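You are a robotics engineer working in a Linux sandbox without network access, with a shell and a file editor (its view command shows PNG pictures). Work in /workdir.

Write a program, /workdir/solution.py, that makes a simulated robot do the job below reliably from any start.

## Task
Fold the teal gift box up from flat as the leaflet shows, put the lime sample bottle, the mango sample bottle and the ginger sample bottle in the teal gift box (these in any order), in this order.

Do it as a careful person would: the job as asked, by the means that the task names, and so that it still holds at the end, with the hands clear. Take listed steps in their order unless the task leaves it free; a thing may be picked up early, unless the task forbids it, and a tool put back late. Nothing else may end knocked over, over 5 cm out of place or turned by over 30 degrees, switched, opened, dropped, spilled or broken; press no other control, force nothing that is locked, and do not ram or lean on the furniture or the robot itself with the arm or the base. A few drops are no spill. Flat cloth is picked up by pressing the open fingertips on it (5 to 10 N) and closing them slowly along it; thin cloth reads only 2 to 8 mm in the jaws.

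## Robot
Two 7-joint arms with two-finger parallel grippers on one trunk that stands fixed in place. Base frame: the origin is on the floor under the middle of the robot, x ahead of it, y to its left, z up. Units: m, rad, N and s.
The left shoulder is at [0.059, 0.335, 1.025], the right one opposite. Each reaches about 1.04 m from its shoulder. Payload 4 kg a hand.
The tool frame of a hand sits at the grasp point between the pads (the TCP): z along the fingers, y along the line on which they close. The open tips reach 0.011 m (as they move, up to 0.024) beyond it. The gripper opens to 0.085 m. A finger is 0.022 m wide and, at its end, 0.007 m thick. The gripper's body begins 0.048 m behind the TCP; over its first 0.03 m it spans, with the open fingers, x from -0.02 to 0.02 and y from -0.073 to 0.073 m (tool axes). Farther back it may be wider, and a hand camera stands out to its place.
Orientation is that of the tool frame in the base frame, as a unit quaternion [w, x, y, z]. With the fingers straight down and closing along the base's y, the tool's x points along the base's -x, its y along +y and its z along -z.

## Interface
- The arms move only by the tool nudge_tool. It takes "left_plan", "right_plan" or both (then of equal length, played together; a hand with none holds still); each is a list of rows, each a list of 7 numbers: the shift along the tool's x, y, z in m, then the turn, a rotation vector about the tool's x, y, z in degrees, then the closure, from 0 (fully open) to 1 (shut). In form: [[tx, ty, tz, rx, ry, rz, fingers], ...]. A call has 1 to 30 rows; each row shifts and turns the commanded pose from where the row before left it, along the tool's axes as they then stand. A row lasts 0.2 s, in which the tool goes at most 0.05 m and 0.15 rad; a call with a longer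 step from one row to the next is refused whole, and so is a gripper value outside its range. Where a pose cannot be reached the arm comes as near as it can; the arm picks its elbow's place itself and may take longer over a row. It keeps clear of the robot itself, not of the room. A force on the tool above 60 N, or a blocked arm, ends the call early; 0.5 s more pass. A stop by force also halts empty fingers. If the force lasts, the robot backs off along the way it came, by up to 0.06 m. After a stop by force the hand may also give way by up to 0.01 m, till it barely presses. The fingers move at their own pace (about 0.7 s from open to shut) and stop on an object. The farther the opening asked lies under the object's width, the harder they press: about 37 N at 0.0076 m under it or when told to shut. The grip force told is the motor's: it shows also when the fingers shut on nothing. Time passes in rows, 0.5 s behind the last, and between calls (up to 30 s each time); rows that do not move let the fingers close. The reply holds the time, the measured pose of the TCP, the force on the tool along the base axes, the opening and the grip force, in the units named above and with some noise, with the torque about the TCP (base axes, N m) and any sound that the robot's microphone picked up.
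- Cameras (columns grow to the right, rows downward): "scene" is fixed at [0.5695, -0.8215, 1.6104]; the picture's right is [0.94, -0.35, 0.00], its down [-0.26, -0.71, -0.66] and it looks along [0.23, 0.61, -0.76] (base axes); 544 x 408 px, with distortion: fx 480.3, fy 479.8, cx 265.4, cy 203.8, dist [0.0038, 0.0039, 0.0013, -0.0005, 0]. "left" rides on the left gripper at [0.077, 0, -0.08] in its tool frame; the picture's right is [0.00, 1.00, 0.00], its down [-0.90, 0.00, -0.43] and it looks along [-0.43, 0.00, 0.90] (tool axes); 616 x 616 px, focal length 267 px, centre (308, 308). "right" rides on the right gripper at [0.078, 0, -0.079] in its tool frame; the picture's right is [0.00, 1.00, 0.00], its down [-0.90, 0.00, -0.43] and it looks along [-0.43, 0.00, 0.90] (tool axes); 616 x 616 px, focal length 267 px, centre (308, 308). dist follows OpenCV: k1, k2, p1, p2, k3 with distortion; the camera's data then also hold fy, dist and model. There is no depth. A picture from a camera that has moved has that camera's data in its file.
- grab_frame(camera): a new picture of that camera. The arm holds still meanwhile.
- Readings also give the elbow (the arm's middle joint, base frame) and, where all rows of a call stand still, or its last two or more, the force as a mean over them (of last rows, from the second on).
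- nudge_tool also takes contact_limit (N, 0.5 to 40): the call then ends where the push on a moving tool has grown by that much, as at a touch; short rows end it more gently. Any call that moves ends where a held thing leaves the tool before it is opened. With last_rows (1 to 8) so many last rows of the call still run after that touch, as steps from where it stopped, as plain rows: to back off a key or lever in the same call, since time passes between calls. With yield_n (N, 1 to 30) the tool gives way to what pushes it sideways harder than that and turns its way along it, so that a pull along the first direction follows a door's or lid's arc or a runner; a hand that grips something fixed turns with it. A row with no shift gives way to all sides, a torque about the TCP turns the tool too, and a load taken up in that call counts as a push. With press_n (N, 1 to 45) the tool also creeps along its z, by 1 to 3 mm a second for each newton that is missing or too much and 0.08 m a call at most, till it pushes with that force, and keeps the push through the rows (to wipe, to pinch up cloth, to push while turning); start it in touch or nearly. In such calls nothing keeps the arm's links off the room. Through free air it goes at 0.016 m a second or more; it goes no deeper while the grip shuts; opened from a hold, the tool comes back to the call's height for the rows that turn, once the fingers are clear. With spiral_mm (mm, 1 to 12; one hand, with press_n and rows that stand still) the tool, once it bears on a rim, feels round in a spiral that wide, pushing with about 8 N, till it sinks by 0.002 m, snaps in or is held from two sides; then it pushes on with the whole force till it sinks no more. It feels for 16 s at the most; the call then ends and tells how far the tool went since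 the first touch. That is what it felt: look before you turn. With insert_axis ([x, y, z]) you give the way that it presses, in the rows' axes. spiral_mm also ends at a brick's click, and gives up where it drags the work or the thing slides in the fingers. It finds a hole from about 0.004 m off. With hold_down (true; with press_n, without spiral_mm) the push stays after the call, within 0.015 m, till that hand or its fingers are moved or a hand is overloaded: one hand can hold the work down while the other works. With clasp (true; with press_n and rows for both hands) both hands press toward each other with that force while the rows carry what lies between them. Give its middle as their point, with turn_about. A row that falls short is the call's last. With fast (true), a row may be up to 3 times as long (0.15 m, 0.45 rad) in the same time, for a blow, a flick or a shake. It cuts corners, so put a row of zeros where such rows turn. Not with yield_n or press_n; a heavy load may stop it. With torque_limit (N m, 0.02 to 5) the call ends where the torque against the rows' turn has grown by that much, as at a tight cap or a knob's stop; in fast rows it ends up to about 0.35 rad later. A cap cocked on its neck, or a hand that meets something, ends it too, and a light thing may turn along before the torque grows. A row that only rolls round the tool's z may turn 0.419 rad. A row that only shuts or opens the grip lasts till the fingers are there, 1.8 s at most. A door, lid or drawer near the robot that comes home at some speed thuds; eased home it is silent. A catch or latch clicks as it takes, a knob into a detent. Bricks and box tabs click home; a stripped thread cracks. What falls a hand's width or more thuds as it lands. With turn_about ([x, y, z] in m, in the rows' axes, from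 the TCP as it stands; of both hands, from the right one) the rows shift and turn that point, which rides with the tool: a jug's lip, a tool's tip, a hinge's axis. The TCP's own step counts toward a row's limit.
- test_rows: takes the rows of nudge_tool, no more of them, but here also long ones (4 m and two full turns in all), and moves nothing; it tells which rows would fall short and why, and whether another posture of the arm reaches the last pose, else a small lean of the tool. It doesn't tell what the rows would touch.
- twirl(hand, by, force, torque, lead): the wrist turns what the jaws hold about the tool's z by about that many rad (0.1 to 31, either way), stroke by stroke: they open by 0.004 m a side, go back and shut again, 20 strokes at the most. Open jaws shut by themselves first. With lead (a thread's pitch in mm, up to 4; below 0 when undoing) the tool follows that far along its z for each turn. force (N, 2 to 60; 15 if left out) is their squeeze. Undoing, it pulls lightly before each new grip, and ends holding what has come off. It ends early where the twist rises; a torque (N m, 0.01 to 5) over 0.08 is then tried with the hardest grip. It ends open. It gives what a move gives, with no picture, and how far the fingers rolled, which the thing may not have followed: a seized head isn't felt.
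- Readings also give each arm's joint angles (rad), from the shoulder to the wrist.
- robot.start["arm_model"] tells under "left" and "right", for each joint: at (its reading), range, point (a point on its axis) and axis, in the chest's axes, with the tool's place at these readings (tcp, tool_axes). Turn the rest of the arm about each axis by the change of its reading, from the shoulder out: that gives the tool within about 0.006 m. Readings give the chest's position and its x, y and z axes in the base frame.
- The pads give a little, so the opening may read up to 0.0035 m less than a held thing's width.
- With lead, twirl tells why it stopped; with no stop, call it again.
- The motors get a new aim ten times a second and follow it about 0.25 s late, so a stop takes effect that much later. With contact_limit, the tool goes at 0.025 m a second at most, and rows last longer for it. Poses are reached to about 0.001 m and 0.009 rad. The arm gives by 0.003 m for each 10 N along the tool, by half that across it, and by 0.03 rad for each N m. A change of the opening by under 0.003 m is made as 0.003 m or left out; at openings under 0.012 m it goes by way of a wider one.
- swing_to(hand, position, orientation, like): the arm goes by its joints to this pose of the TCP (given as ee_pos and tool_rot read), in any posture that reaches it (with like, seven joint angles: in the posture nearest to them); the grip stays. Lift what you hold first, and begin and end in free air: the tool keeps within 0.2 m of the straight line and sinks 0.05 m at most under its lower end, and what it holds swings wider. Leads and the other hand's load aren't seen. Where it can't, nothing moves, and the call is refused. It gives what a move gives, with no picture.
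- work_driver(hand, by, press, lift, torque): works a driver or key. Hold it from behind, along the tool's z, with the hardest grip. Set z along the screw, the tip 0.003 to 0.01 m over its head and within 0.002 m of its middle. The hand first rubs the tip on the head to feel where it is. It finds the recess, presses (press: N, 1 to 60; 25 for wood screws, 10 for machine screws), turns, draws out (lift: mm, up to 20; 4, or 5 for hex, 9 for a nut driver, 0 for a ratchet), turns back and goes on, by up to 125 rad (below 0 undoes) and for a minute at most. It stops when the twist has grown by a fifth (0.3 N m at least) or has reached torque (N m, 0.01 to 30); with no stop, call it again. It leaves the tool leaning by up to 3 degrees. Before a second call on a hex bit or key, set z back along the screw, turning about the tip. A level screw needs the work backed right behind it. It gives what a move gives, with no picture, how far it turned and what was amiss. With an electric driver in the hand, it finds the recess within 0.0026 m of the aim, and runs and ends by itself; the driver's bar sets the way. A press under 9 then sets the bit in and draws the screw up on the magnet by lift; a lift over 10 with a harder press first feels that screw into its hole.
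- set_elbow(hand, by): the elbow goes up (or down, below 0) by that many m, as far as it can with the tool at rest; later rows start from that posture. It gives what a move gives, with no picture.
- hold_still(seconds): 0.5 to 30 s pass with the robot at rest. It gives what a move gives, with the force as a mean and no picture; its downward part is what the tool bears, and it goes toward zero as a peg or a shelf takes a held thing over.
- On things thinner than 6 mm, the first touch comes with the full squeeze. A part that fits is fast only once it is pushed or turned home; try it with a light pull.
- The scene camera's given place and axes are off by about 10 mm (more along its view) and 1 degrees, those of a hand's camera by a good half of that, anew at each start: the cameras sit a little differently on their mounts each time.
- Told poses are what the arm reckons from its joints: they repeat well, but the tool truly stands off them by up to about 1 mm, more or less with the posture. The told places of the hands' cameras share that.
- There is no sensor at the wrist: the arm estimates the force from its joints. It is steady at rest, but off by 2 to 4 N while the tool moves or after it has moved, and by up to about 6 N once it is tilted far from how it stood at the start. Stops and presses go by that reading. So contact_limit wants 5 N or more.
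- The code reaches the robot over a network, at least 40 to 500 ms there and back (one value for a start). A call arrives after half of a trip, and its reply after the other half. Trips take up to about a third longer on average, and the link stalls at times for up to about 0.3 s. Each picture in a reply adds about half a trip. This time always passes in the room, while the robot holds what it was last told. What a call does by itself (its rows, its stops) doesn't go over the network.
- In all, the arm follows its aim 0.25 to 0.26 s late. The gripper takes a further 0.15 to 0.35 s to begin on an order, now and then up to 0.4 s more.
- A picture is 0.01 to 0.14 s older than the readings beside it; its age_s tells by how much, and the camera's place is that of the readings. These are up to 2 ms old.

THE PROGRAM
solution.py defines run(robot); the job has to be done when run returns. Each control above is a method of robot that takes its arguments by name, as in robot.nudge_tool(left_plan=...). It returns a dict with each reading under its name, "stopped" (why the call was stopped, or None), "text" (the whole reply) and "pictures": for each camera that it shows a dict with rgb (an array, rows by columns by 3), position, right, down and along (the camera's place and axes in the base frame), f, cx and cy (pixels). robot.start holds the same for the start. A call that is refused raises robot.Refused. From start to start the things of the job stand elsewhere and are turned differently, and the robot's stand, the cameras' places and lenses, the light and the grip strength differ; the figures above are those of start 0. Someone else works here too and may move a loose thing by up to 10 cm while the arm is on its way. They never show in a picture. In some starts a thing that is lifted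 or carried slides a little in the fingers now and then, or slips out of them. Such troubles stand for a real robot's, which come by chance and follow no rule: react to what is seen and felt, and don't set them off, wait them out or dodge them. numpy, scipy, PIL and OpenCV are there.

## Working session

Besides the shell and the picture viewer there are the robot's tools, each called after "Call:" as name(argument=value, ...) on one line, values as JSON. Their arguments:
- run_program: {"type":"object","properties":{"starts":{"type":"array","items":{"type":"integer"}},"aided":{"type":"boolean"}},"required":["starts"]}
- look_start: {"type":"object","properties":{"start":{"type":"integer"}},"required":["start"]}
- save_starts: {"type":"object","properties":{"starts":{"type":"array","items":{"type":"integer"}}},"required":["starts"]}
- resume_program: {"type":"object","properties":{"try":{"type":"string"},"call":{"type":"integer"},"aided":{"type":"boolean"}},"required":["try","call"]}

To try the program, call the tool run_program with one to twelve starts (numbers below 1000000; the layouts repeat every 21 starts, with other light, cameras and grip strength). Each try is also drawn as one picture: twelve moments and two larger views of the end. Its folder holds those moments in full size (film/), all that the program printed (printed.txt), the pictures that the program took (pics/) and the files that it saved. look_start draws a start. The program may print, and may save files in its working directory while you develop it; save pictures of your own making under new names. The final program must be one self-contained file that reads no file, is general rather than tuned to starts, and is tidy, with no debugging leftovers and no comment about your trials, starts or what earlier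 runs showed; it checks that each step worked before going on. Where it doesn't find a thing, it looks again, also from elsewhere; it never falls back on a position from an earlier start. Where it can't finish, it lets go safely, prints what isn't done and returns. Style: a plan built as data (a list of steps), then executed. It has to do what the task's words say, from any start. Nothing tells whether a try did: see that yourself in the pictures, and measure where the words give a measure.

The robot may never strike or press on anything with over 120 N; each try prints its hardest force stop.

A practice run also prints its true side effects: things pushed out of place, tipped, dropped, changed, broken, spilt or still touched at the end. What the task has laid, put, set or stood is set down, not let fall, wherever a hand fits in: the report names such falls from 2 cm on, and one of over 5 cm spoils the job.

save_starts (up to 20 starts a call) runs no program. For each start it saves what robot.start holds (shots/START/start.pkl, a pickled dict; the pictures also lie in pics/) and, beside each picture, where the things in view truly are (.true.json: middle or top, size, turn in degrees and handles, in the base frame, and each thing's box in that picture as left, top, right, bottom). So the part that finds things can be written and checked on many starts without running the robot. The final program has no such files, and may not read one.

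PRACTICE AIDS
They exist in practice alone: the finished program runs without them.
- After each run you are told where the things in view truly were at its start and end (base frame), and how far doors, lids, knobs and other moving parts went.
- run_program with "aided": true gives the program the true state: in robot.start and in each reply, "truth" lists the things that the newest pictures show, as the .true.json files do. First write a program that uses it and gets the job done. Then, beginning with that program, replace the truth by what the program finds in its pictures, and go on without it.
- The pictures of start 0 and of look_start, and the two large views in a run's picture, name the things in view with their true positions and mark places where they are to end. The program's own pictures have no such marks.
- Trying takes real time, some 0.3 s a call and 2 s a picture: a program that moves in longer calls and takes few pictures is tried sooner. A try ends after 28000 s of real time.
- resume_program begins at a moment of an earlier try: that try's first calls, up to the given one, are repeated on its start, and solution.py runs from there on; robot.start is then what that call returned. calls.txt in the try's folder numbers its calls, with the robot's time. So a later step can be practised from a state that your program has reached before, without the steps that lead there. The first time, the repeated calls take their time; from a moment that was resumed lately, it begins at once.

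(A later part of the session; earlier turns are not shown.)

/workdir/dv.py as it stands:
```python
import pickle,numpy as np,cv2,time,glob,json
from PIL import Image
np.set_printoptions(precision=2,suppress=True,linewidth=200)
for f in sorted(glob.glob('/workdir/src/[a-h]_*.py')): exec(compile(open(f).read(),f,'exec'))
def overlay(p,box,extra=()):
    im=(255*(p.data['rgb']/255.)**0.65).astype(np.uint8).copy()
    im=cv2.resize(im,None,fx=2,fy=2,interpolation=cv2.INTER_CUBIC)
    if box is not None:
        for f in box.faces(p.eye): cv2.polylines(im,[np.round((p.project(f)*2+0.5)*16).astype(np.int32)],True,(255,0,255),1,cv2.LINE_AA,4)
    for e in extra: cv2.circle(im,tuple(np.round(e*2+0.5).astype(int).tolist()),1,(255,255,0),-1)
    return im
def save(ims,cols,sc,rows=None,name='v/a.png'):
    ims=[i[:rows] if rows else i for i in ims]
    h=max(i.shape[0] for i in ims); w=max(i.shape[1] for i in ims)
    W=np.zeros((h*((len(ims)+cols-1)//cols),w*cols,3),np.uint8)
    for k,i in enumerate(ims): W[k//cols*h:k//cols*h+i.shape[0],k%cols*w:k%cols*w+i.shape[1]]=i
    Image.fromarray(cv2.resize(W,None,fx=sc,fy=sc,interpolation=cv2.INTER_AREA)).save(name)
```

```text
truly, at the start (base frame, m): teal gift box middle [0.675, -0.165, 0.723], turned -90.0 degrees; lime sample bottle middle [0.676, 0.15, 0.768], turned -176.0 degrees; teal gift box inside top [0.679, -0.165, 0.725], turned -90.0 degrees; mango sample bottle middle [0.764, 0.203, 0.768], turned -167.0 degrees; ginger sample bottle middle [0.821, -0.384, 0.768], turned -38.0 degrees; teal gift box right front ear middle [0.591, -0.302, 0.723], turned to 0.0 degrees (shut 90.0, open 0.0); teal gift box right inner wall middle [0.675, -0.357, 0.723], turned to 0.0 degrees (shut 90.0, open 0.0); teal gift box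 right wall top middle [0.675, -0.33, 0.723], turned to 0.0 degrees (shut 90.0, open 0.0); teal gift box right outer wall middle [0.675, -0.303, 0.723], turned to 0.0 degrees (shut 90.0, open 0.0); teal gift box right back ear middle [0.759, -0.302, 0.723], turned to 0.0 degrees (shut 90.0, open 0.0); teal gift box front wall middle [0.589, -0.165, 0.723], turned to 0.0 degrees (shut 90.0, open 0.0); bamboo board middle [0.73, -0.165, 0.722], turned -90.0 degrees; teal gift box back wall middle [0.761, -0.165, 0.723], turned to 0.0 degrees (shut 90.0, open 0.0)
truly, at the end (base frame, m): teal gift box middle [0.661, -0.167, 0.723], turned -90.0 degrees; lime sample bottle middle [0.684, -0.165, 0.771], turned -158.0 degrees; teal gift box inside top [0.665, -0.167, 0.725], turned -90.0 degrees; mango sample bottle middle [0.637, -0.112, 0.771], turned -154.0 degrees; ginger sample bottle middle [0.638, -0.217, 0.771], turned -33.0 degrees; teal gift box right wall top middle [0.661, -0.277, 0.772], turned to 89.9 degrees (shut 90.0, open 0.0); teal gift box front wall middle [0.599, -0.167, 0.748], turned to 89.8 degrees (shut 90.0, open 0.0); teal gift box right outer wall middle [0.661, -0.281, 0.748], turned to 89.4 degrees (shut 90.0, open 0.0); teal gift box back wall middle [0.723, -0.167, 0.748], turned to 89.7 degrees (shut 90.0, open 0.0); teal gift box left wall top middle [0.661, -0.057, 0.772], turned to 89.7 degrees (shut 90.0, open 0.0); teal gift box left inner wall middle [0.661, -0.061, 0.748], turned to 89.5 degrees (shut 90.0, open 0.0); teal gift box left outer wall middle [0.661, -0.053, 0.748], turned to 89.4 degrees (shut 90.0, open 0.0); bamboo board middle [0.731, -0.165, 0.722], turned -90.0 degrees
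truly, parts that move: teal gift box right front ear turns from 90 (shut) to 0 (open) degrees: 0 at the start, -74.7 to 171.4 on the way, 89.5 at the end; teal gift box right inner wall turns from 90 (shut) to 0 (open) degrees: 0 at the start, 0 to 110.3 on the way, 89.3 at the end; teal gift box right wall top turns from 90 (shut) to 0 (open) degrees: 0 at the start, 0 to 91.3 on the way, 89.9 at the end; teal gift box right outer wall turns from 90 (shut) to 0 (open) degrees: 0 at the start, 0 to 90.6 on the way, 89.4 at the end; teal gift box right back ear turns from 90 (shut) to 0 (open) degrees: 0 at the start, -74.2 to 165.8 on the way, 89.5 at the end; teal gift box front wall turns from 90 (shut) to 0 (open) degrees: 0 at the start, 0 to 160.2 on the way, 89.8 at the end; teal gift box back wall turns from 90 (shut) to 0 (open) degrees: 0 at the start, 0 to 160.1 on the way, 89.7 at the end; teal gift box left front ear turns from 90 (shut) to 0 (open) degrees: 0 at the start, -74.7 to 167.6 on the way, 89.5 at the end
The box is folded and holds the three bottles.

start 130: the program ran to its end; ended at 641 s after 278 calls; force stops 0; side effects: none; picture: runs/040_start130/film.png
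truly, at the start (base frame, m): teal gift box middle [0.675, -0.165, 0.723], turned -90.0 degrees; lime sample bottle middle [0.669, 0.147, 0.768], turned -22.0 degrees; teal gift box inside top [0.679, -0.165, 0.725], turned -90.0 degrees; mango sample bottle middle [0.744, 0.252, 0.768], turned -24.0 degrees; ginger sample bottle middle [0.875, -0.425, 0.768], turned -124.0 degrees; teal gift box right front ear middle [0.591, -0.302, 0.723], turned to 0.0 degrees (shut 90.0, open 0.0); teal gift box front wall middle [0.589, -0.165, 0.723], turned to 0.0 degrees (shut 90.0, open 0.0); teal gift box right outer wall middle [0.675, -0.303, 0.723], turned to 0.0 degrees (shut 90.0, open 0.0); teal gift box right wall top middle [0.675, -0.33, 0.723], turned to 0.0 degrees (shut 90.0, open 0.0); teal gift box right inner wall middle [0.675, -0.357, 0.723], turned to 0.0 degrees (shut 90.0, open 0.0); teal gift box left front ear middle [0.591, -0.028, 0.723], turned to 0.0 degrees (shut 90.0, open 0.0); bamboo board middle [0.73, -0.165, 0.722], turned -90.0 degrees; teal gift box right back ear middle [0.759, -0.302, 0.723], turned to 0.0 degrees (shut 90.0, open 0.0); teal gift box back wall middle [0.761, -0.165, 0.723], turned to 0.0 degrees (shut 90.0, open 0.0); teal gift box left outer wall middle [0.675, -0.027, 0.723], turned to 0.0 degrees (shut 90.0, open 0.0); teal gift box left inner wall middle [0.675, 0.027, 0.723], turned to 0.0 degrees (shut 90.0, open 0.0)
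truly, at the end (base frame, m): teal gift box middle [0.66, -0.165, 0.723], turned -90.0 degrees; lime sample bottle middle [0.685, -0.166, 0.771], turned -4.0 degrees; mango sample bottle middle [0.638, -0.113, 0.771], turned -11.0 degrees; ginger sample bottle middle [0.638, -0.218, 0.771], turned -116.0 degrees; teal gift box right wall top middle [0.661, -0.275, 0.771], turned to 92.9 degrees (shut 90.0, open 0.0); teal gift box front wall middle [0.599, -0.165, 0.748], turned to 89.8 degrees (shut 90.0, open 0.0); teal gift box right outer wall middle [0.661, -0.279, 0.748], turned to 89.4 degrees (shut 90.0, open 0.0); teal gift box right inner wall middle [0.661, -0.271, 0.748], turned to 86.3 degrees (shut 90.0, open 0.0); teal gift box back wall middle [0.722, -0.165, 0.748], turned to 89.7 degrees (shut 90.0, open 0.0); teal gift box left wall top middle [0.66, -0.055, 0.771], turned to 92.6 degrees (shut 90.0, open 0.0); teal gift box left inner wall middle [0.66, -0.059, 0.748], turned to 86.5 degrees (shut 90.0, open 0.0); teal gift box left outer wall middle [0.66, -0.052, 0.748], turned to 89.4 degrees (shut 90.0, open 0.0); bamboo board middle [0.731, -0.165, 0.722], turned -90.0 degrees
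truly, parts that move: teal gift box right front ear turns from 90 (shut) to 0 (open) degrees: 0 at the start, -73.4 to 167.8 on the way, 89.5 at the end; teal gift box front wall turns from 90 (shut) to 0 (open) degrees: 0 at the start, 0 to 160 on the way, 89.8 at the end; teal gift box right outer wall turns from 90 (shut) to 0 (open) degrees: 0 at the start, 0 to 90.7 on the way, 89.4 at the end; teal gift box right wall top turns from 90 (shut) to 0 (open) degrees: 0 at the start, 0 to 97 on the way, 92.9 at the end; teal gift box right inner wall turns from 90 (shut) to 0 (open) degrees: 0 at the start, 0 to 109.3 on the way, 86.3 at the end; teal gift box left front ear turns from 90 (shut) to 0 (open) degrees: 0 at the start, -73.4 to 172 on the way, 89.5 at the end; teal gift box right back ear turns from 90 (shut) to 0 (open) degrees: 0 at the start, -75.7 to 171.2 on the way, 89.5 at the end; teal gift box back wall turns from 90 (shut) to 0 (open) degrees: 0 at the start, 0 to 160.4 on the way, 89.7 at the end
The box is folded and holds the three bottles.

start 131: the program ran to its end; ended at 632 s after 273 calls; force stops 0; side effects: none; picture: runs/040_start131/film.png
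truly, at the start (base frame, m): teal gift box middle [0.675, -0.215, 0.723], turned -90.0 degrees; lime sample bottle middle [0.87, -0.119, 0.768], turned -158.0 degrees; teal gift box inside top [0.679, -0.215, 0.725], turned -90.0 degrees; mango sample bottle middle [0.825, 0.01, 0.768], turned -65.0 degrees; ginger sample bottle middle [0.727, -0.469, 0.768], turned 63.0 degrees; teal gift box right front ear middle [0.591, -0.352, 0.723], turned to 0.0 degrees (shut 90.0, open 0.0); teal gift box right inner wall middle [0.675, -0.407, 0.723], turned to 0.0 degrees (shut 90.0, open 0.0); teal gift box right wall top middle [0.675, -0.38, 0.723], turned to 0.0 degrees (shut 90.0, open 0.0); teal gift box left front ear middle [0.591, -0.078, 0.723], turned to 0.0 degrees (shut 90.0, open 0.0); teal gift box right outer wall middle [0.675, -0.353, 0.723], turned to 0.0 degrees (shut 90.0, open 0.0); teal gift box front wall middle [0.589, -0.215, 0.723], turned to 0.0 degrees (shut 90.0, open 0.0); teal gift box left inner wall middle [0.675, -0.024, 0.723], turned to 0.0 degrees (shut 90.0, open 0.0); teal gift box left wall top middle [0.675, -0.05, 0.723], turned to 0.0 degrees (shut 90.0, open 0.0); teal gift box left outer wall middle [0.675, -0.078, 0.723], turned to 0.0 degrees (shut 90.0, open 0.0); teal gift box right back ear middle [0.759, -0.352, 0.723], turned to 0.0 degrees (shut 90.0, open 0.0)
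truly, at the end (base frame, m): teal gift box middle [0.661, -0.195, 0.723], turned -90.0 degrees; lime sample bottle middle [0.686, -0.195, 0.771], turned -170.0 degrees; teal gift box inside top [0.665, -0.195, 0.725], turned -90.0 degrees; mango sample bottle middle [0.641, -0.142, 0.771], turned -90.0 degrees; ginger sample bottle middle [0.637, -0.248, 0.771], turned 74.0 degrees; teal gift box right wall top middle [0.661, -0.305, 0.771], turned to 92.0 degrees (shut 90.0, open 0.0); teal gift box front wall middle [0.599, -0.195, 0.748], turned to 89.8 degrees (shut 90.0, open 0.0); teal gift box right outer wall middle [0.661, -0.308, 0.748], turned to 89.4 degrees (shut 90.0, open 0.0); teal gift box right inner wall middle [0.661, -0.301, 0.748], turned to 87.1 degrees (shut 90.0, open 0.0); teal gift box left wall top middle [0.66, -0.085, 0.771], turned to 92.4 degrees (shut 90.0, open 0.0); teal gift box back wall middle [0.722, -0.195, 0.748], turned to 89.7 degrees (shut 90.0, open 0.0); teal gift box left inner wall middle [0.66, -0.089, 0.748], turned to 86.8 degrees (shut 90.0, open 0.0); teal gift box left outer wall middle [0.66, -0.081, 0.748], turned to 89.4 degrees (shut 90.0, open 0.0); bamboo board middle [0.731, -0.215, 0.722], turned -90.0 degrees
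truly, parts that move: teal gift box right front ear turns from 90 (shut) to 0 (open) degrees: 0 at the start, -75.6 to 170.1 on the way, 89.5 at the end; teal gift box right inner wall turns from 90 (shut) to 0 (open) degrees: 0 at the start, 0 to 109.8 on the way, 87.1 at the end; teal gift box right wall top turns from 90 (shut) to 0 (open) degrees: 0 at the start, 0 to 93.7 on the way, 92 at the end; teal gift box left front ear turns from 90 (shut) to 0 (open) degrees: 0 at the start, -75.6 to 170.2 on the way, 89.5 at the end; teal gift box right outer wall turns from 90 (shut) to 0 (open) degrees: 0 at the start, 0 to 90.7 on the way, 89.4 at the end; teal gift box front wall turns from 90 (shut) to 0 (open) degrees: 0 at the start, 0 to 160.3 on the way, 89.8 at the end; teal gift box left inner wall turns from 90 (shut) to 0 (open) degrees: 0 at the start, 0 to 108.6 on the way, 86.8 at the end; teal gift box left wall top turns from 90 (shut) to 0 (open) degrees: 0 at the start, 0 to 98.4 on the way, 92.4 at the end
The box is folded and holds the three bottles.
```

```bash
cd /workdir && python3 - <<'EOF'
from dv import *
ims=[]
for d in sorted(glob.glob('runs/040_*')):
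    f=sorted(glob.glob(d+'/pics/*_right.png'))[-1]
    im=np.array(Image.open(f).convert('RGB')); im=(255*(im/255.)**0.7).astype(np.uint8)[130:350,150:470].copy()
    im=cv2.resize(im,None,fx=1.25,fy=1.25); cv2.putText(im,d[-3:],(5,20),0,0.7,(255,255,0),2); ims.append(im)
save(ims,3,1.0)
EOF
cat runs/040_*/printed.txt | sort | uniq -c
```

```text
     12 The box is folded and holds the three bottles.
```

View /workdir/v/a.png

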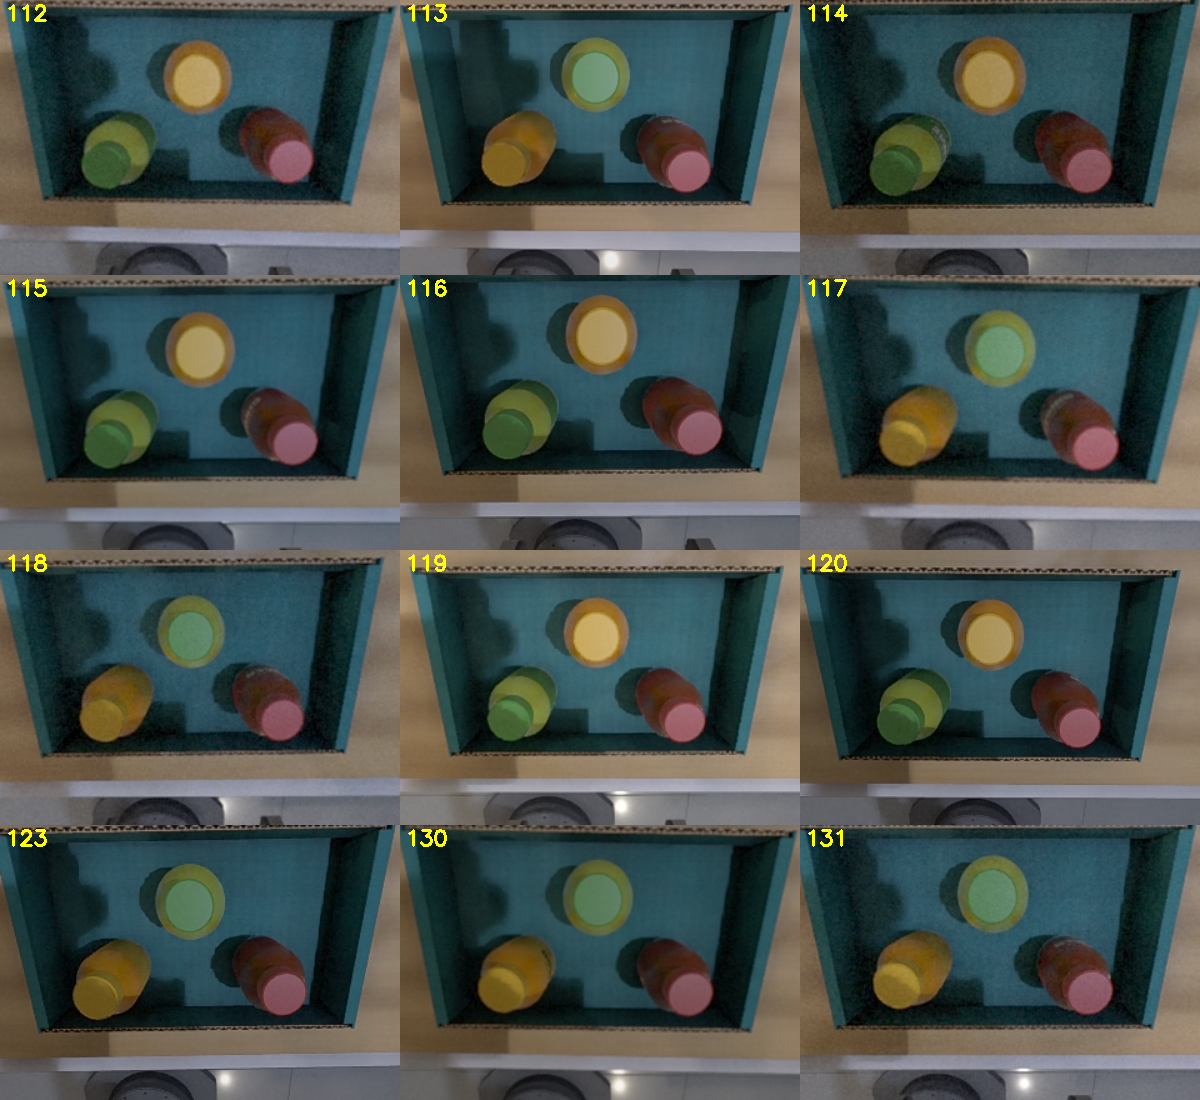

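View /workdir/runs/040_start123/film.png

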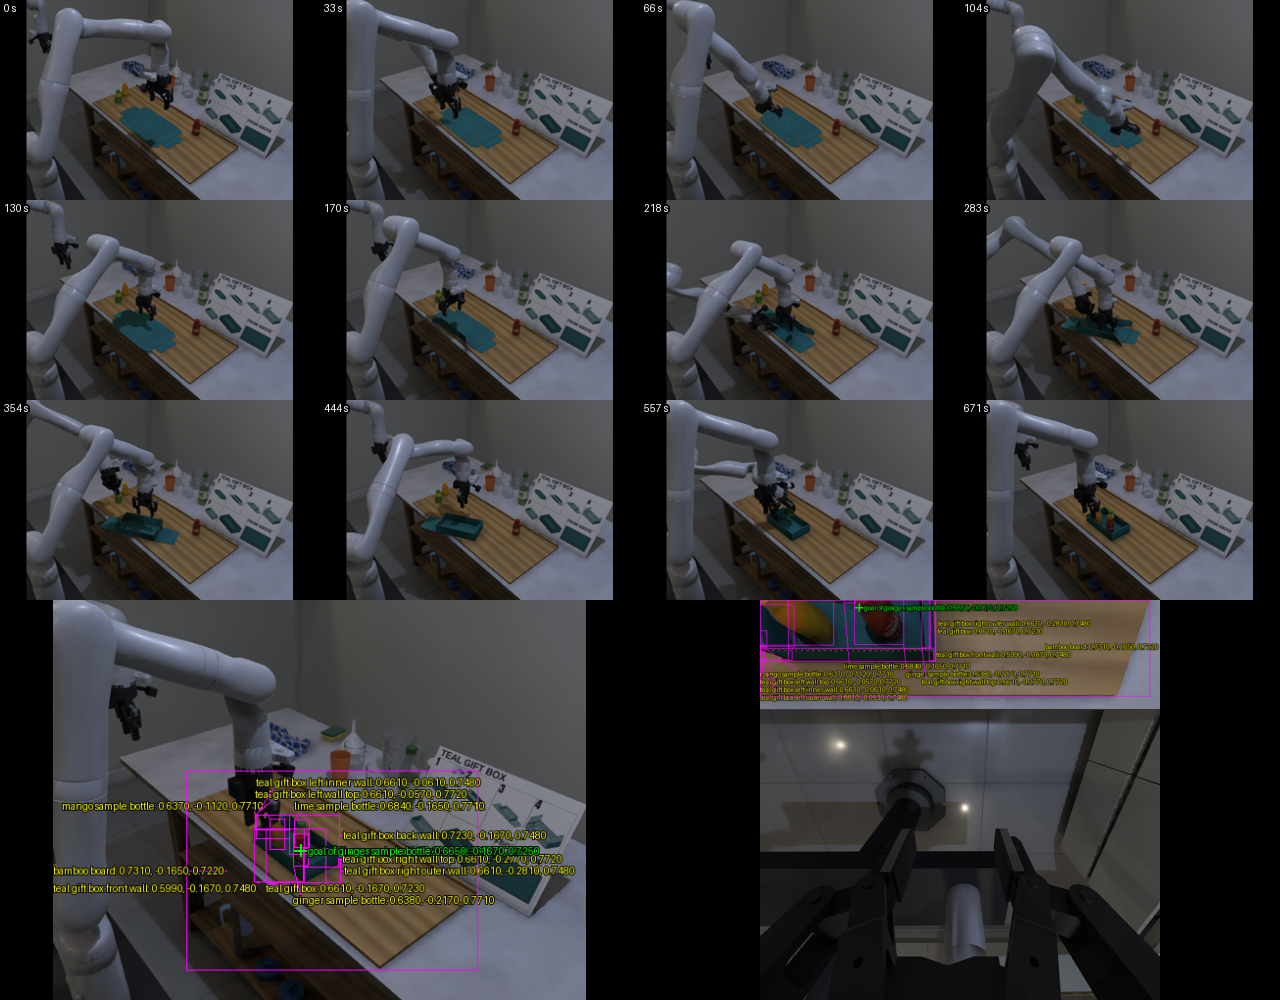

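```bash
cd /workdir && for s in 123 120; do echo "== $s"; awk 'NR>1{printf "%s:%s%.1f ",$1,substr($4,1,1),$2-p} {p=$2}' runs/040_start$s/calls.txt | tr ' ' '\n' | sed -n 125,205p | tr '\n' ' '; echo; done; grep -E "lock_end" runs/036_start3/log.txt | head -16 | cut -c1-200
```

```text
== 123
126:n1.7 127:n1.7 128:s4.3 129:n4.4 130:n2.7 131:n4.5 132:n1.9 133:n1.7 134:n1.3 135:n1.5 136:s3.7 137:s1.4 138:g0.2 139:s1.7 140:n1.1 141:g0.2 142:n3.3 143:n1.7 144:n1.7 145:s3.6 146:n6.8 147:n1.5 148:n3.5 149:n4.3 150:n1.4 151:n3.7 152:n4.7 153:n0.9 154:n0.9 155:n1.1 156:n2.2 157:n1.1 158:n2.1 159:n2.8 160:n1.9 161:n1.2 162:n1.5 163:s4.7 164:s1.4 165:g0.2 166:s5.7 167:n1.3 168:g0.3 169:n2.8 170:n1.8 171:n6.7 172:n1.3 173:n1.5 174:n1.7 175:s4.5 176:g0.3 177:s1.6 178:n1.6 179:g0.2 180:n3.3 181:n1.7 182:n1.7 183:s3.2 184:n3.0 185:n5.1 186:n1.4 187:n3.7 188:n4.5 189:n1.4 190:n0.9 191:n1.1 192:n2.4 193:n1.4 194:n1.9 195:n2.8 196:n2.0 197:n1.3 198:n1.5 199:s3.9 200:s1.4 201:g0.2 202:s5.6 203:n1.3 204:g0.3 205:n2.8 206:n1.7 
== 120
126:n2.2 127:n1.8 128:s3.9 129:n4.3 130:n2.2 131:n4.5 132:n2.9 133:n1.7 134:n1.2 135:n1.6 136:s3.4 137:s1.4 138:g0.3 139:s1.8 140:n1.2 141:g0.3 142:n3.3 143:n2.3 144:n1.8 145:s3.2 146:n6.8 147:n1.5 148:n3.8 149:n4.3 150:n1.4 151:n3.8 152:n4.4 153:n1.8 154:n0.9 155:n1.2 156:n2.2 157:n1.2 158:n2.0 159:n2.8 160:n2.2 161:n1.3 162:n1.4 163:s3.6 164:s1.6 165:g0.2 166:s5.8 167:n1.3 168:g0.3 169:n2.9 170:n1.6 171:n6.9 172:n1.2 173:n1.6 174:n1.8 175:s4.7 176:g0.3 177:s1.7 178:n1.7 179:g0.2 180:n3.4 181:n2.3 182:n1.8 183:s2.8 184:n3.7 185:n5.2 186:n1.4 187:n3.8 188:n5.6 189:n1.4 190:n1.0 191:n1.2 192:n1.8 193:n1.2 194:n1.9 195:n2.8 196:n2.0 197:n1.2 198:n1.4 199:s3.5 200:s1.7 201:g0.3 202:s5.7 203:n1.4 204:g0.2 205:n3.0 206:n1.8 
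[170] 432 lock_end:977 nu L(555,45,758) F(-0,-2,-2) w9.3 row 1 : the held thing left the tool;  | B=85 rfe=90 rbe=90 rO=90 rT=70 rI=110
[171] 433 lock_end:978 nu L(555,45,758) F(-1,-1,-0) w9.3  | 
[172] 434 lock_end:980 nu L(555,45,758) F(-5,0,9) w9.3  | 
[173] 437 lock_end:981 nu L(556,44,759) F(-1,-0,-1) w35.1  | rT=76 rI=103
[174] 438 lock_end:982 nu L(556,45,821) F(-1,-1,0) w35.1  | rT=77 rI=102
[175] 440 lock_end:985 nu L(557,43,801) F(0,-2,1) w0.0  | 
[176] 443 lock_end:986 nu L(559,42,796) F(-6,1,25) w0.0 heard: click, click | F=86 B=86 rO=91 rT=94 rI=87
[206] 511 lock_end:1376 nu L(556,44,777) F(1,-4,-1) w15.3 row 1 : the held thing left the tool;  | lT=90 lI=73
[207] 512 lock_end:1376 nu L(556,44,777) F(2,-7,-2) w15.3  | lO=88 lT=89
[227] 550 lock_end:977 nu L(557,43,756) F(-2,-2,3) w9.3  | lfe=90 lbe=90 lO=90 lT=72 lI=108
[228] 550 lock_end:978 nu L(557,43,756) F(-1,-2,4) w9.3  | 
[229] 552 lock_end:980 nu L(557,43,756) F(-3,-2,9) w9.3  | 
[230] 553 lock_end:981 nu L(557,43,755) F(-1,-3,2) w35.1  | lT=76 lI=103
[231] 554 lock_end:982 nu L(557,43,821) F(-2,-1,1) w35.1  | lT=77 lI=102
[232] 556 lock_end:985 nu L(559,41,800) F(-0,-2,0) w0.0  | 
[233] 559 lock_end:986 nu L(560,39,796) F(-6,1,26) w0.0 heard: click, click | F=89 lO=91 lT=94 lI=87
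```

Call:
run_program(starts=[5231,18774,40412,77003,123457,250918,314159,420001,555557,678901,808088,999331])

```text
start 5231: the program ran to its end; ended at 671 s after 270 calls; force stops 0; side effects: none; picture: runs/041_start5231/film.png
truly, at the start (base frame, m): teal gift box middle [0.675, -0.115, 0.723], turned -90.0 degrees; lime sample bottle middle [0.875, 0.041, 0.768], turned 162.0 degrees; teal gift box inside top [0.679, -0.115, 0.725], turned -90.0 degrees; mango sample bottle middle [0.746, 0.303, 0.768], turned 174.0 degrees; ginger sample bottle middle [0.833, -0.127, 0.768], turned 151.0 degrees; teal gift box right front ear middle [0.591, -0.252, 0.723], turned to 0.0 degrees (shut 90.0, open 0.0); teal gift box right wall top middle [0.675, -0.28, 0.723], turned to 0.0 degrees (shut 90.0, open 0.0); teal gift box right outer wall middle [0.675, -0.253, 0.723], turned to 0.0 degrees (shut 90.0, open 0.0); teal gift box right inner wall middle [0.675, -0.307, 0.723], turned to 0.0 degrees (shut 90.0, open 0.0); teal gift box front wall middle [0.589, -0.115, 0.723], turned to 0.0 degrees (shut 90.0, open 0.0); teal gift box right back ear middle [0.759, -0.252, 0.723], turned to 0.0 degrees (shut 90.0, open 0.0); bamboo board middle [0.73, -0.115, 0.722], turned -90.0 degrees; teal gift box back wall middle [0.761, -0.115, 0.723], turned to 0.0 degrees (shut 90.0, open 0.0); teal gift box left front ear middle [0.591, 0.022, 0.723], turned to 0.0 degrees (shut 90.0, open 0.0); teal gift box left inner wall middle [0.675, 0.077, 0.723], turned to 0.0 degrees (shut 90.0, open 0.0); teal gift box left wall top middle [0.675, 0.05, 0.723], turned to 0.0 degrees (shut 90.0, open 0.0)
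truly, at the end (base frame, m): teal gift box middle [0.662, -0.049, 0.723], turned -90.0 degrees; lime sample bottle middle [0.689, -0.05, 0.771], turned -180.0 degrees; mango sample bottle middle [0.641, 0.003, 0.771], turned 176.0 degrees; ginger sample bottle middle [0.641, -0.102, 0.771], turned 137.0 degrees; teal gift box right wall top middle [0.663, -0.159, 0.771], turned to 92.2 degrees (shut 90.0, open 0.0); teal gift box right outer wall middle [0.663, -0.162, 0.748], turned to 89.4 degrees (shut 90.0, open 0.0); teal gift box right inner wall middle [0.663, -0.155, 0.748], turned to 86.9 degrees (shut 90.0, open 0.0); teal gift box front wall middle [0.601, -0.049, 0.748], turned to 89.8 degrees (shut 90.0, open 0.0); teal gift box left wall top middle [0.662, 0.061, 0.771], turned to 92.5 degrees (shut 90.0, open 0.0); teal gift box left outer wall middle [0.662, 0.065, 0.748], turned to 89.4 degrees (shut 90.0, open 0.0)
truly, parts that move: teal gift box right front ear turns from 90 (shut) to 0 (open) degrees: 0 at the start, -76.5 to 168.8 on the way, 89.5 at the end; teal gift box right wall top turns from 90 (shut) to 0 (open) degrees: 0 at the start, 0 to 97.7 on the way, 92.2 at the end; teal gift box right outer wall turns from 90 (shut) to 0 (open) degrees: 0 at the start, 0 to 90.6 on the way, 89.4 at the end; teal gift box right inner wall turns from 90 (shut) to 0 (open) degrees: 0 at the start, 0 to 109.4 on the way, 86.9 at the end; teal gift box front wall turns from 90 (shut) to 0 (open) degrees: 0 at the start, 0 to 160.6 on the way, 89.8 at the end; teal gift box right back ear turns from 90 (shut) to 0 (open) degrees: 0 at the start, -77.7 to 171 on the way, 89.5 at the end; teal gift box back wall turns from 90 (shut) to 0 (open)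 degrees: 0 at the start, 0 to 160.8 on the way, 89.6 at the end; teal gift box left front ear turns from 90 (shut) to 0 (open) degrees: 0 at the start, -76.5 to 171.3 on the way, 89.5 at the end
The box is folded and holds the three bottles.

start 18774: the program ran to its end; ended at 630 s after 266 calls; force stops 0; side effects: none; picture: runs/041_start18774/film.png
truly, at the start (base frame, m): teal gift box middle [0.675, -0.165, 0.723], turned -90.0 degrees; lime sample bottle middle [0.672, 0.194, 0.768], turned -5.0 degrees; teal gift box inside top [0.679, -0.165, 0.725], turned -90.0 degrees; mango sample bottle middle [0.768, 0.238, 0.768], turned 52.0 degrees; ginger sample bottle middle [0.791, -0.437, 0.768], turned 42.0 degrees; teal gift box right front ear middle [0.591, -0.302, 0.723], turned to 0.0 degrees (shut 90.0, open 0.0); teal gift box right wall top middle [0.675, -0.33, 0.723], turned to 0.0 degrees (shut 90.0, open 0.0); teal gift box right inner wall middle [0.675, -0.357, 0.723], turned to 0.0 degrees (shut 90.0, open 0.0); teal gift box right outer wall middle [0.675, -0.303, 0.723], turned to 0.0 degrees (shut 90.0, open 0.0); teal gift box front wall middle [0.589, -0.165, 0.723], turned to 0.0 degrees (shut 90.0, open 0.0); teal gift box left front ear middle [0.591, -0.028, 0.723], turned to 0.0 degrees (shut 90.0, open 0.0); teal gift box left inner wall middle [0.675, 0.026, 0.723], turned to 0.0 degrees (shut 90.0, open 0.0); teal gift box left wall top middle [0.675, 0.0, 0.723], turned to 0.0 degrees (shut 90.0, open 0.0); teal gift box left outer wall middle [0.675, -0.028, 0.723], turned to 0.0 degrees (shut 90.0, open 0.0); teal gift box right back ear middle [0.759, -0.302, 0.723], turned to 0.0 degrees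 (shut 90.0, open 0.0); bamboo board middle [0.73, -0.165, 0.722], turned -90.0 degrees
truly, at the end (base frame, m): teal gift box middle [0.66, -0.167, 0.723], turned -90.0 degrees; lime sample bottle middle [0.685, -0.167, 0.771], turned 9.0 degrees; teal gift box inside top [0.664, -0.167, 0.725], turned -90.0 degrees; mango sample bottle middle [0.639, -0.114, 0.771], turned 61.0 degrees; ginger sample bottle middle [0.639, -0.22, 0.771], turned 51.0 degrees; teal gift box right wall top middle [0.66, -0.277, 0.771], turned to 92.1 degrees (shut 90.0, open 0.0); teal gift box front wall middle [0.599, -0.166, 0.748], turned to 89.8 degrees (shut 90.0, open 0.0); teal gift box right outer wall middle [0.66, -0.28, 0.748], turned to 89.4 degrees (shut 90.0, open 0.0); teal gift box right inner wall middle [0.66, -0.273, 0.748], turned to 87.0 degrees (shut 90.0, open 0.0); teal gift box back wall middle [0.722, -0.167, 0.748], turned to 90.0 degrees (shut 90.0, open 0.0); teal gift box left wall top middle [0.661, -0.056, 0.771], turned to 92.4 degrees (shut 90.0, open 0.0); teal gift box left inner wall middle [0.661, -0.06, 0.748], turned to 86.8 degrees (shut 90.0, open 0.0); teal gift box left outer wall middle [0.661, -0.053, 0.748], turned to 89.4 degrees (shut 90.0, open 0.0); bamboo board middle [0.731, -0.165, 0.722], turned -90.0 degrees
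truly, parts that move: teal gift box right front ear turns from 90 (shut) to 0 (open) degrees: 0 at the start, -74.1 to 168.1 on the way, 89.5 at the end; teal gift box right wall top turns from 90 (shut) to 0 (open) degrees: 0 at the start, 0 to 97.3 on the way, 92.1 at the end; teal gift box right inner wall turns from 90 (shut) to 0 (open) degrees: 0 at the start, 0 to 108.8 on the way, 87 at the end; teal gift box right outer wall turns from 90 (shut) to 0 (open) degrees: 0 at the start, 0 to 90.6 on the way, 89.4 at the end; teal gift box front wall turns from 90 (shut) to 0 (open) degrees: 0 at the start, 0 to 160.1 on the way, 89.8 at the end; teal gift box left front ear turns from 90 (shut) to 0 (open) degrees: 0 at the start, -74.1 to 170.3 on the way, 89.5 at the end; teal gift box left inner wall turns from 90 (shut) to 0 (open) degrees: 0 at the start, 0 to 108.6 on the way, 86.8 at the end; teal gift box left wall top turns from 90 (shut) to 0 (open) degrees: 0 at the start, 0 to 98 on the way, 92.4 at the end
The box is folded and holds the three bottles.

start 40412: the program ran to its end; ended at 3521 s after 1066 calls; force stops 0; side effects: none; picture: runs/041_start40412/film.png
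truly, at the start (base frame, m): teal gift box middle [0.679, -0.115, 0.723], turned -89.0 degrees; lime sample bottle middle [0.649, 0.139, 0.768], turned 148.0 degrees; teal gift box inside top [0.683, -0.114, 0.725], turned -89.0 degrees; mango sample bottle middle [0.847, 0.19, 0.768], turned -154.0 degrees; ginger sample bottle middle [0.831, -0.114, 0.768], turned 77.0 degrees; teal gift box right front ear middle [0.596, -0.252, 0.723], turned to 0.0 degrees (shut 90.0, open 0.0); teal gift box right inner wall middle [0.681, -0.306, 0.723], turned to 0.0 degrees (shut 90.0, open 0.0); teal gift box right wall top middle [0.681, -0.279, 0.723], turned to 0.0 degrees (shut 90.0, open 0.0); teal gift box right outer wall middle [0.68, -0.252, 0.723], turned to 0.0 degrees (shut 90.0, open 0.0); teal gift box front wall middle [0.594, -0.115, 0.723], turned to 0.0 degrees (shut 90.0, open 0.0); teal gift box right back ear middle [0.765, -0.251, 0.723], turned to 0.0 degrees (shut 90.0, open 0.0); teal gift box left front ear middle [0.594, 0.022, 0.723], turned to 0.0 degrees (shut 90.0, open 0.0); teal gift box left inner wall middle [0.678, 0.077, 0.723], turned to 0.0 degrees (shut 90.0, open 0.0); teal gift box left wall top middle [0.678, 0.05, 0.723], turned to 0.0 degrees (shut 90.0, open 0.0); teal gift box left outer wall middle [0.678, 0.023, 0.723], turned to 0.0 degrees (shut 90.0, open 0.0); bamboo board middle [0.734, -0.114, 0.722], turned -89.0 degrees
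truly, at the end (base frame, m): teal gift box middle [0.666, -0.21, 0.723], turned -90.0 degrees; lime sample bottle middle [0.65, 0.139, 0.768], turned 148.0 degrees; teal gift box inside top [0.67, -0.21, 0.725], turned -90.0 degrees; mango sample bottle middle [0.848, 0.19, 0.768], turned -154.0 degrees; ginger sample bottle middle [0.832, -0.114, 0.768], turned 77.0 degrees; teal gift box right front ear middle [0.631, -0.32, 0.746], turned to 89.5 degrees (shut 90.0, open 0.0); teal gift box front wall middle [0.605, -0.21, 0.748], turned to 89.9 degrees (shut 90.0, open 0.0); teal gift box right wall top middle [0.666, -0.32, 0.771], turned to 93.0 degrees (shut 90.0, open 0.0); teal gift box right inner wall middle [0.666, -0.316, 0.748], turned to 86.1 degrees (shut 90.0, open 0.0); teal gift box right outer wall middle [0.666, -0.324, 0.748], turned to 89.4 degrees (shut 90.0, open 0.0); teal gift box left wall top middle [0.667, -0.1, 0.771], turned to 92.5 degrees (shut 90.0, open 0.0); teal gift box back wall middle [0.728, -0.21, 0.748], turned to 89.9 degrees (shut 90.0, open 0.0); teal gift box left inner wall middle [0.667, -0.104, 0.748], turned to 86.7 degrees (shut 90.0, open 0.0); teal gift box left outer wall middle [0.667, -0.096, 0.748], turned to 89.4 degrees (shut 90.0, open 0.0)
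truly, parts that move: teal gift box right front ear turns from 90 (shut) to 0 (open) degrees: 0 at the start, -76 to 170.9 on the way, 89.5 at the end; teal gift box right inner wall turns from 90 (shut) to 0 (open) degrees: 0 at the start, 0 to 108.9 on the way, 86.1 at the end; teal gift box right wall top turns from 90 (shut) to 0 (open) degrees: 0 at the start, 0 to 95.4 on the way, 93 at the end; teal gift box right outer wall turns from 90 (shut) to 0 (open) degrees: 0 at the start, 0 to 90.7 on the way, 89.4 at the end; teal gift box front wall turns from 90 (shut) to 0 (open) degrees: 0 at the start, 0 to 160.4 on the way, 89.9 at the end; teal gift box right back ear turns from 90 (shut) to 0 (open) degrees: 0 at the start, -74.1 to 168 on the way, 89.5 at the end; teal gift box left front ear turns from 90 (shut) to 0 (open) degrees: 0 at the start, -76 to 169.5 on the way, 89.5 at the end; teal gift box left inner wall turns from 90 (shut) to 0 (open) degrees: 0 at the start, 0 to 108.5 on the way, 86.7 at the end
put the first bottle in the box: the lime bottle cannot be made out
put the first bottle in the box: the lime bottle cannot be made out
put the first bottle in the box: the lime bottle cannot be made out
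put the first bottle in the box: the lime bottle cannot be made out
put the first bottle in the box: the lime bottle cannot be made out
put the first bottle in the box: the lime bottle cannot be made out
put the first bottle in the box: the lime bottle cannot be made out
put the first bottle in the box: it found no way there; nothing moved
Stopped (no attempt to put the first bottle in the box succeeded). Not done: put the first bottle in the box; put the second bottle in the box; put the third bottle in the box

start 77003: the program ran to its end; ended at 659 s after 263 calls; force stops 0; side effects: none; picture: runs/041_start77003/film.png
truly, at the start (base frame, m): teal gift box middle [0.68, -0.07, 0.723], turned -90.0 degrees; lime sample bottle middle [0.762, 0.296, 0.768], turned -30.0 degrees; teal gift box inside top [0.684, -0.07, 0.725], turned -90.0 degrees; mango sample bottle middle [0.747, 0.221, 0.768], turned -78.0 degrees; ginger sample bottle middle [0.864, -0.281, 0.768], turned 10.0 degrees; teal gift box right front ear middle [0.596, -0.208, 0.723], turned to 0.0 degrees (shut 90.0, open 0.0); teal gift box front wall middle [0.594, -0.071, 0.723], turned to 0.0 degrees (shut 90.0, open 0.0); teal gift box right outer wall middle [0.68, -0.208, 0.723], turned to 0.0 degrees (shut 90.0, open 0.0); teal gift box right wall top middle [0.681, -0.235, 0.723], turned to 0.0 degrees (shut 90.0, open 0.0); teal gift box right inner wall middle [0.681, -0.262, 0.723], turned to 0.0 degrees (shut 90.0, open 0.0); teal gift box right back ear middle [0.765, -0.207, 0.723], turned to 0.0 degrees (shut 90.0, open 0.0); bamboo board middle [0.735, -0.07, 0.722], turned -90.0 degrees; teal gift box left front ear middle [0.595, 0.066, 0.723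], turned to 0.0 degrees (shut 90.0, open 0.0); teal gift box back wall middle [0.765, -0.07, 0.723], turned to 0.0 degrees (shut 90.0, open 0.0); teal gift box left outer wall middle [0.679, 0.067, 0.723], turned to 0.0 degrees (shut 90.0, open 0.0); teal gift box left wall top middle [0.679, 0.095, 0.723], turned to 0.0 degrees (shut 90.0, open 0.0)
truly, at the end (base frame, m): teal gift box middle [0.666, -0.07, 0.723], turned -90.0 degrees; lime sample bottle middle [0.641, -0.017, 0.771], turned -28.0 degrees; mango sample bottle middle [0.688, -0.07, 0.771], turned -112.0 degrees; ginger sample bottle middle [0.645, -0.123, 0.771], turned 6.0 degrees; teal gift box right wall top middle [0.667, -0.18, 0.771], turned to 92.2 degrees (shut 90.0, open 0.0); teal gift box right outer wall middle [0.667, -0.183, 0.748], turned to 89.4 degrees (shut 90.0, open 0.0); teal gift box right inner wall middle [0.667, -0.176, 0.748], turned to 86.9 degrees (shut 90.0, open 0.0); teal gift box front wall middle [0.605, -0.07, 0.748], turned to 89.8 degrees (shut 90.0, open 0.0); teal gift box left wall top middle [0.665, 0.041, 0.771], turned to 92.4 degrees (shut 90.0, open 0.0); teal gift box left outer wall middle [0.665, 0.044, 0.748], turned to 89.4 degrees (shut 90.0, open 0.0)
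truly, parts that move: teal gift box right front ear turns from 90 (shut) to 0 (open) degrees: 0 at the start, -76.7 to 167.4 on the way, 89.5 at the end; teal gift box front wall turns from 90 (shut) to 0 (open) degrees: 0 at the start, 0 to 160.6 on the way, 89.8 at the end; teal gift box right outer wall turns from 90 (shut) to 0 (open) degrees: 0 at the start, 0 to 90.6 on the way, 89.4 at the end; teal gift box right wall top turns from 90 (shut) to 0 (open) degrees: 0 at the start, 0 to 97.5 on the way, 92.2 at the end; teal gift box right inner wall turns from 90 (shut) to 0 (open) degrees: 0 at the start, 0 to 109 on the way, 86.9 at the end; teal gift box right back ear turns from 90 (shut) to 0 (open) degrees: 0 at the start, -77 to 171.9 on the way, 89.5 at the end; teal gift box left front ear turns from 90 (shut) to 0 (open) degrees: 0 at the start, -76.7 to 172 on the way, 89.5 at the end; teal gift box back wall turns from 90 (shut) to 0 (open) degrees: 0 at the start, 0 to 160.7 on the way, 89.6 at the end
The box is folded and holds the three bottles.

start 123457: the program ran to its end; ended at 688 s after 291 calls; force stops 0; side effects: none; picture: runs/041_start123457/film.png
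truly, at the start (base frame, m): teal gift box middle [0.675, -0.115, 0.723], turned -90.0 degrees; lime sample bottle middle [0.689, 0.287, 0.768], turned -93.0 degrees; teal gift box inside top [0.679, -0.115, 0.725], turned -90.0 degrees; mango sample bottle middle [0.751, 0.166, 0.768], turned -32.0 degrees; ginger sample bottle middle [0.879, -0.385, 0.768], turned 101.0 degrees; teal gift box right front ear middle [0.591, -0.252, 0.723], turned to 0.0 degrees (shut 90.0, open 0.0); teal gift box front wall middle [0.589, -0.115, 0.723], turned to 0.0 degrees (shut 90.0, open 0.0); teal gift box right outer wall middle [0.675, -0.253, 0.723], turned to 0.0 degrees (shut 90.0, open 0.0); teal gift box right wall top middle [0.675, -0.28, 0.723], turned to 0.0 degrees (shut 90.0, open 0.0); teal gift box right inner wall middle [0.675, -0.307, 0.723], turned to 0.0 degrees (shut 90.0, open 0.0); teal gift box left front ear middle [0.591, 0.022, 0.723], turned to 0.0 degrees (shut 90.0, open 0.0); bamboo board middle [0.73, -0.115, 0.722], turned -90.0 degrees; teal gift box right back ear middle [0.759, -0.252, 0.723], turned to 0.0 degrees (shut 90.0, open 0.0); teal gift box back wall middle [0.761, -0.115, 0.723], turned to -0.0 degrees (shut 90.0, open 0.0); teal gift box left outer wall middle [0.675, 0.022, 0.723], turned to 0.0 degrees (shut 90.0, open 0.0); teal gift box left wall top middle [0.675, 0.05, 0.723], turned to 0.0 degrees (shut 90.0, open 0.0)
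truly, at the end (base frame, m): teal gift box middle [0.661, -0.115, 0.723], turned -90.0 degrees; lime sample bottle middle [0.641, -0.064, 0.771], turned -93.0 degrees; mango sample bottle middle [0.687, -0.116, 0.771], turned -24.0 degrees; ginger sample bottle middle [0.639, -0.168, 0.771], turned 100.0 degrees; teal gift box right wall top middle [0.661, -0.225, 0.771], turned to 92.1 degrees (shut 90.0, open 0.0); teal gift box right outer wall middle [0.661, -0.229, 0.748], turned to 89.4 degrees (shut 90.0, open 0.0); teal gift box right inner wall middle [0.661, -0.222, 0.748], turned to 87.0 degrees (shut 90.0, open 0.0); teal gift box front wall middle [0.6, -0.115, 0.748], turned to 89.8 degrees (shut 90.0, open 0.0); teal gift box back wall middle [0.723, -0.116, 0.748], turned to 89.6 degrees (shut 90.0, open 0.0)
truly, parts that move: teal gift box right front ear turns from 90 (shut) to 0 (open) degrees: 0 at the start, -76.5 to 167.6 on the way, 89.5 at the end; teal gift box front wall turns from 90 (shut) to 0 (open) degrees: 0 at the start, 0 to 160.6 on the way, 89.8 at the end; teal gift box right outer wall turns from 90 (shut) to 0 (open) degrees: 0 at the start, 0 to 90.6 on the way, 89.4 at the end; teal gift box right wall top turns from 90 (shut) to 0 (open) degrees: 0 at the start, 0 to 93.7 on the way, 92.1 at the end; teal gift box right inner wall turns from 90 (shut) to 0 (open) degrees: 0 at the start, 0 to 110.6 on the way, 87 at the end; teal gift box left front ear turns from 90 (shut) to 0 (open) degrees: 0 at the start, -76.5 to 171.6 on the way, 89.5 at the end; teal gift box right back ear turns from 90 (shut) to 0 (open) degrees: 0 at the start, -76.3 to 170.7 on the way, 89.5 at the end; teal gift box back wall turns from 90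 (shut) to 0 (open) degrees: -0 at the start, -0 to 160.5 on the way, 89.6 at the end
The box is folded and holds the three bottles.

start 250918: the program ran to its end; ended at 757 s after 266 calls; force stops 0; side effects: none; picture: runs/041_start250918/film.png
truly, at the start (base frame, m): teal gift box middle [0.675, -0.106, 0.723], turned -90.0 degrees; lime sample bottle middle [0.656, 0.191, 0.768], turned 148.0 degrees; teal gift box inside top [0.679, -0.106, 0.725], turned -90.0 degrees; mango sample bottle middle [0.856, 0.162, 0.768], turned 174.0 degrees; ginger sample bottle middle [0.815, -0.307, 0.768], turned -176.0 degrees; teal gift box right front ear middle [0.591, -0.243, 0.723], turned to 0.0 degrees (shut 90.0, open 0.0); teal gift box front wall middle [0.589, -0.106, 0.723], turned to 0.0 degrees (shut 90.0, open 0.0); teal gift box right outer wall middle [0.675, -0.243, 0.723], turned to 0.0 degrees (shut 90.0, open 0.0); teal gift box right wall top middle [0.675, -0.271, 0.723], turned to 0.0 degrees (shut 90.0, open 0.0); teal gift box right inner wall middle [0.676, -0.298, 0.723], turned to 0.0 degrees (shut 90.0, open 0.0); teal gift box left front ear middle [0.59, 0.03, 0.723], turned to 0.0 degrees (shut 90.0, open 0.0); teal gift box left inner wall middle [0.674, 0.086, 0.723], turned to 0.0 degrees (shut 90.0, open 0.0); teal gift box left wall top middle [0.674, 0.059, 0.723], turned to 0.0 degrees (shut 90.0, open 0.0); teal gift box right back ear middle [0.76, -0.242, 0.723], turned to 0.0 degrees (shut 90.0, open 0.0); teal gift box left outer wall middle [0.674, 0.032, 0.723], turned to 0.0 degrees (shut 90.0, open 0.0); bamboo board middle [0.73, -0.106, 0.722], turned -90.0 degrees
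truly, at the end (base frame, m): teal gift box middle [0.66, -0.105, 0.723], turned -90.0 degrees; lime sample bottle middle [0.637, -0.054, 0.771], turned 158.0 degrees; teal gift box inside top [0.664, -0.105, 0.725], turned -90.0 degrees; mango sample bottle middle [0.685, -0.106, 0.771], turned -179.0 degrees; ginger sample bottle middle [0.638, -0.159, 0.771], turned 179.0 degrees; teal gift box right wall top middle [0.66, -0.215, 0.771], turned to 92.2 degrees (shut 90.0, open 0.0); teal gift box right outer wall middle [0.66, -0.219, 0.748], turned to 89.4 degrees (shut 90.0, open 0.0); teal gift box right inner wall middle [0.66, -0.212, 0.748], turned to 87.0 degrees (shut 90.0, open 0.0); teal gift box front wall middle [0.598, -0.105, 0.748], turned to 89.8 degrees (shut 90.0, open 0.0); teal gift box back wall middle [0.722, -0.105, 0.748], turned to 89.8 degrees (shut 90.0, open 0.0); teal gift box left wall top middle [0.66, 0.005, 0.771], turned to 92.4 degrees (shut 90.0, open 0.0)
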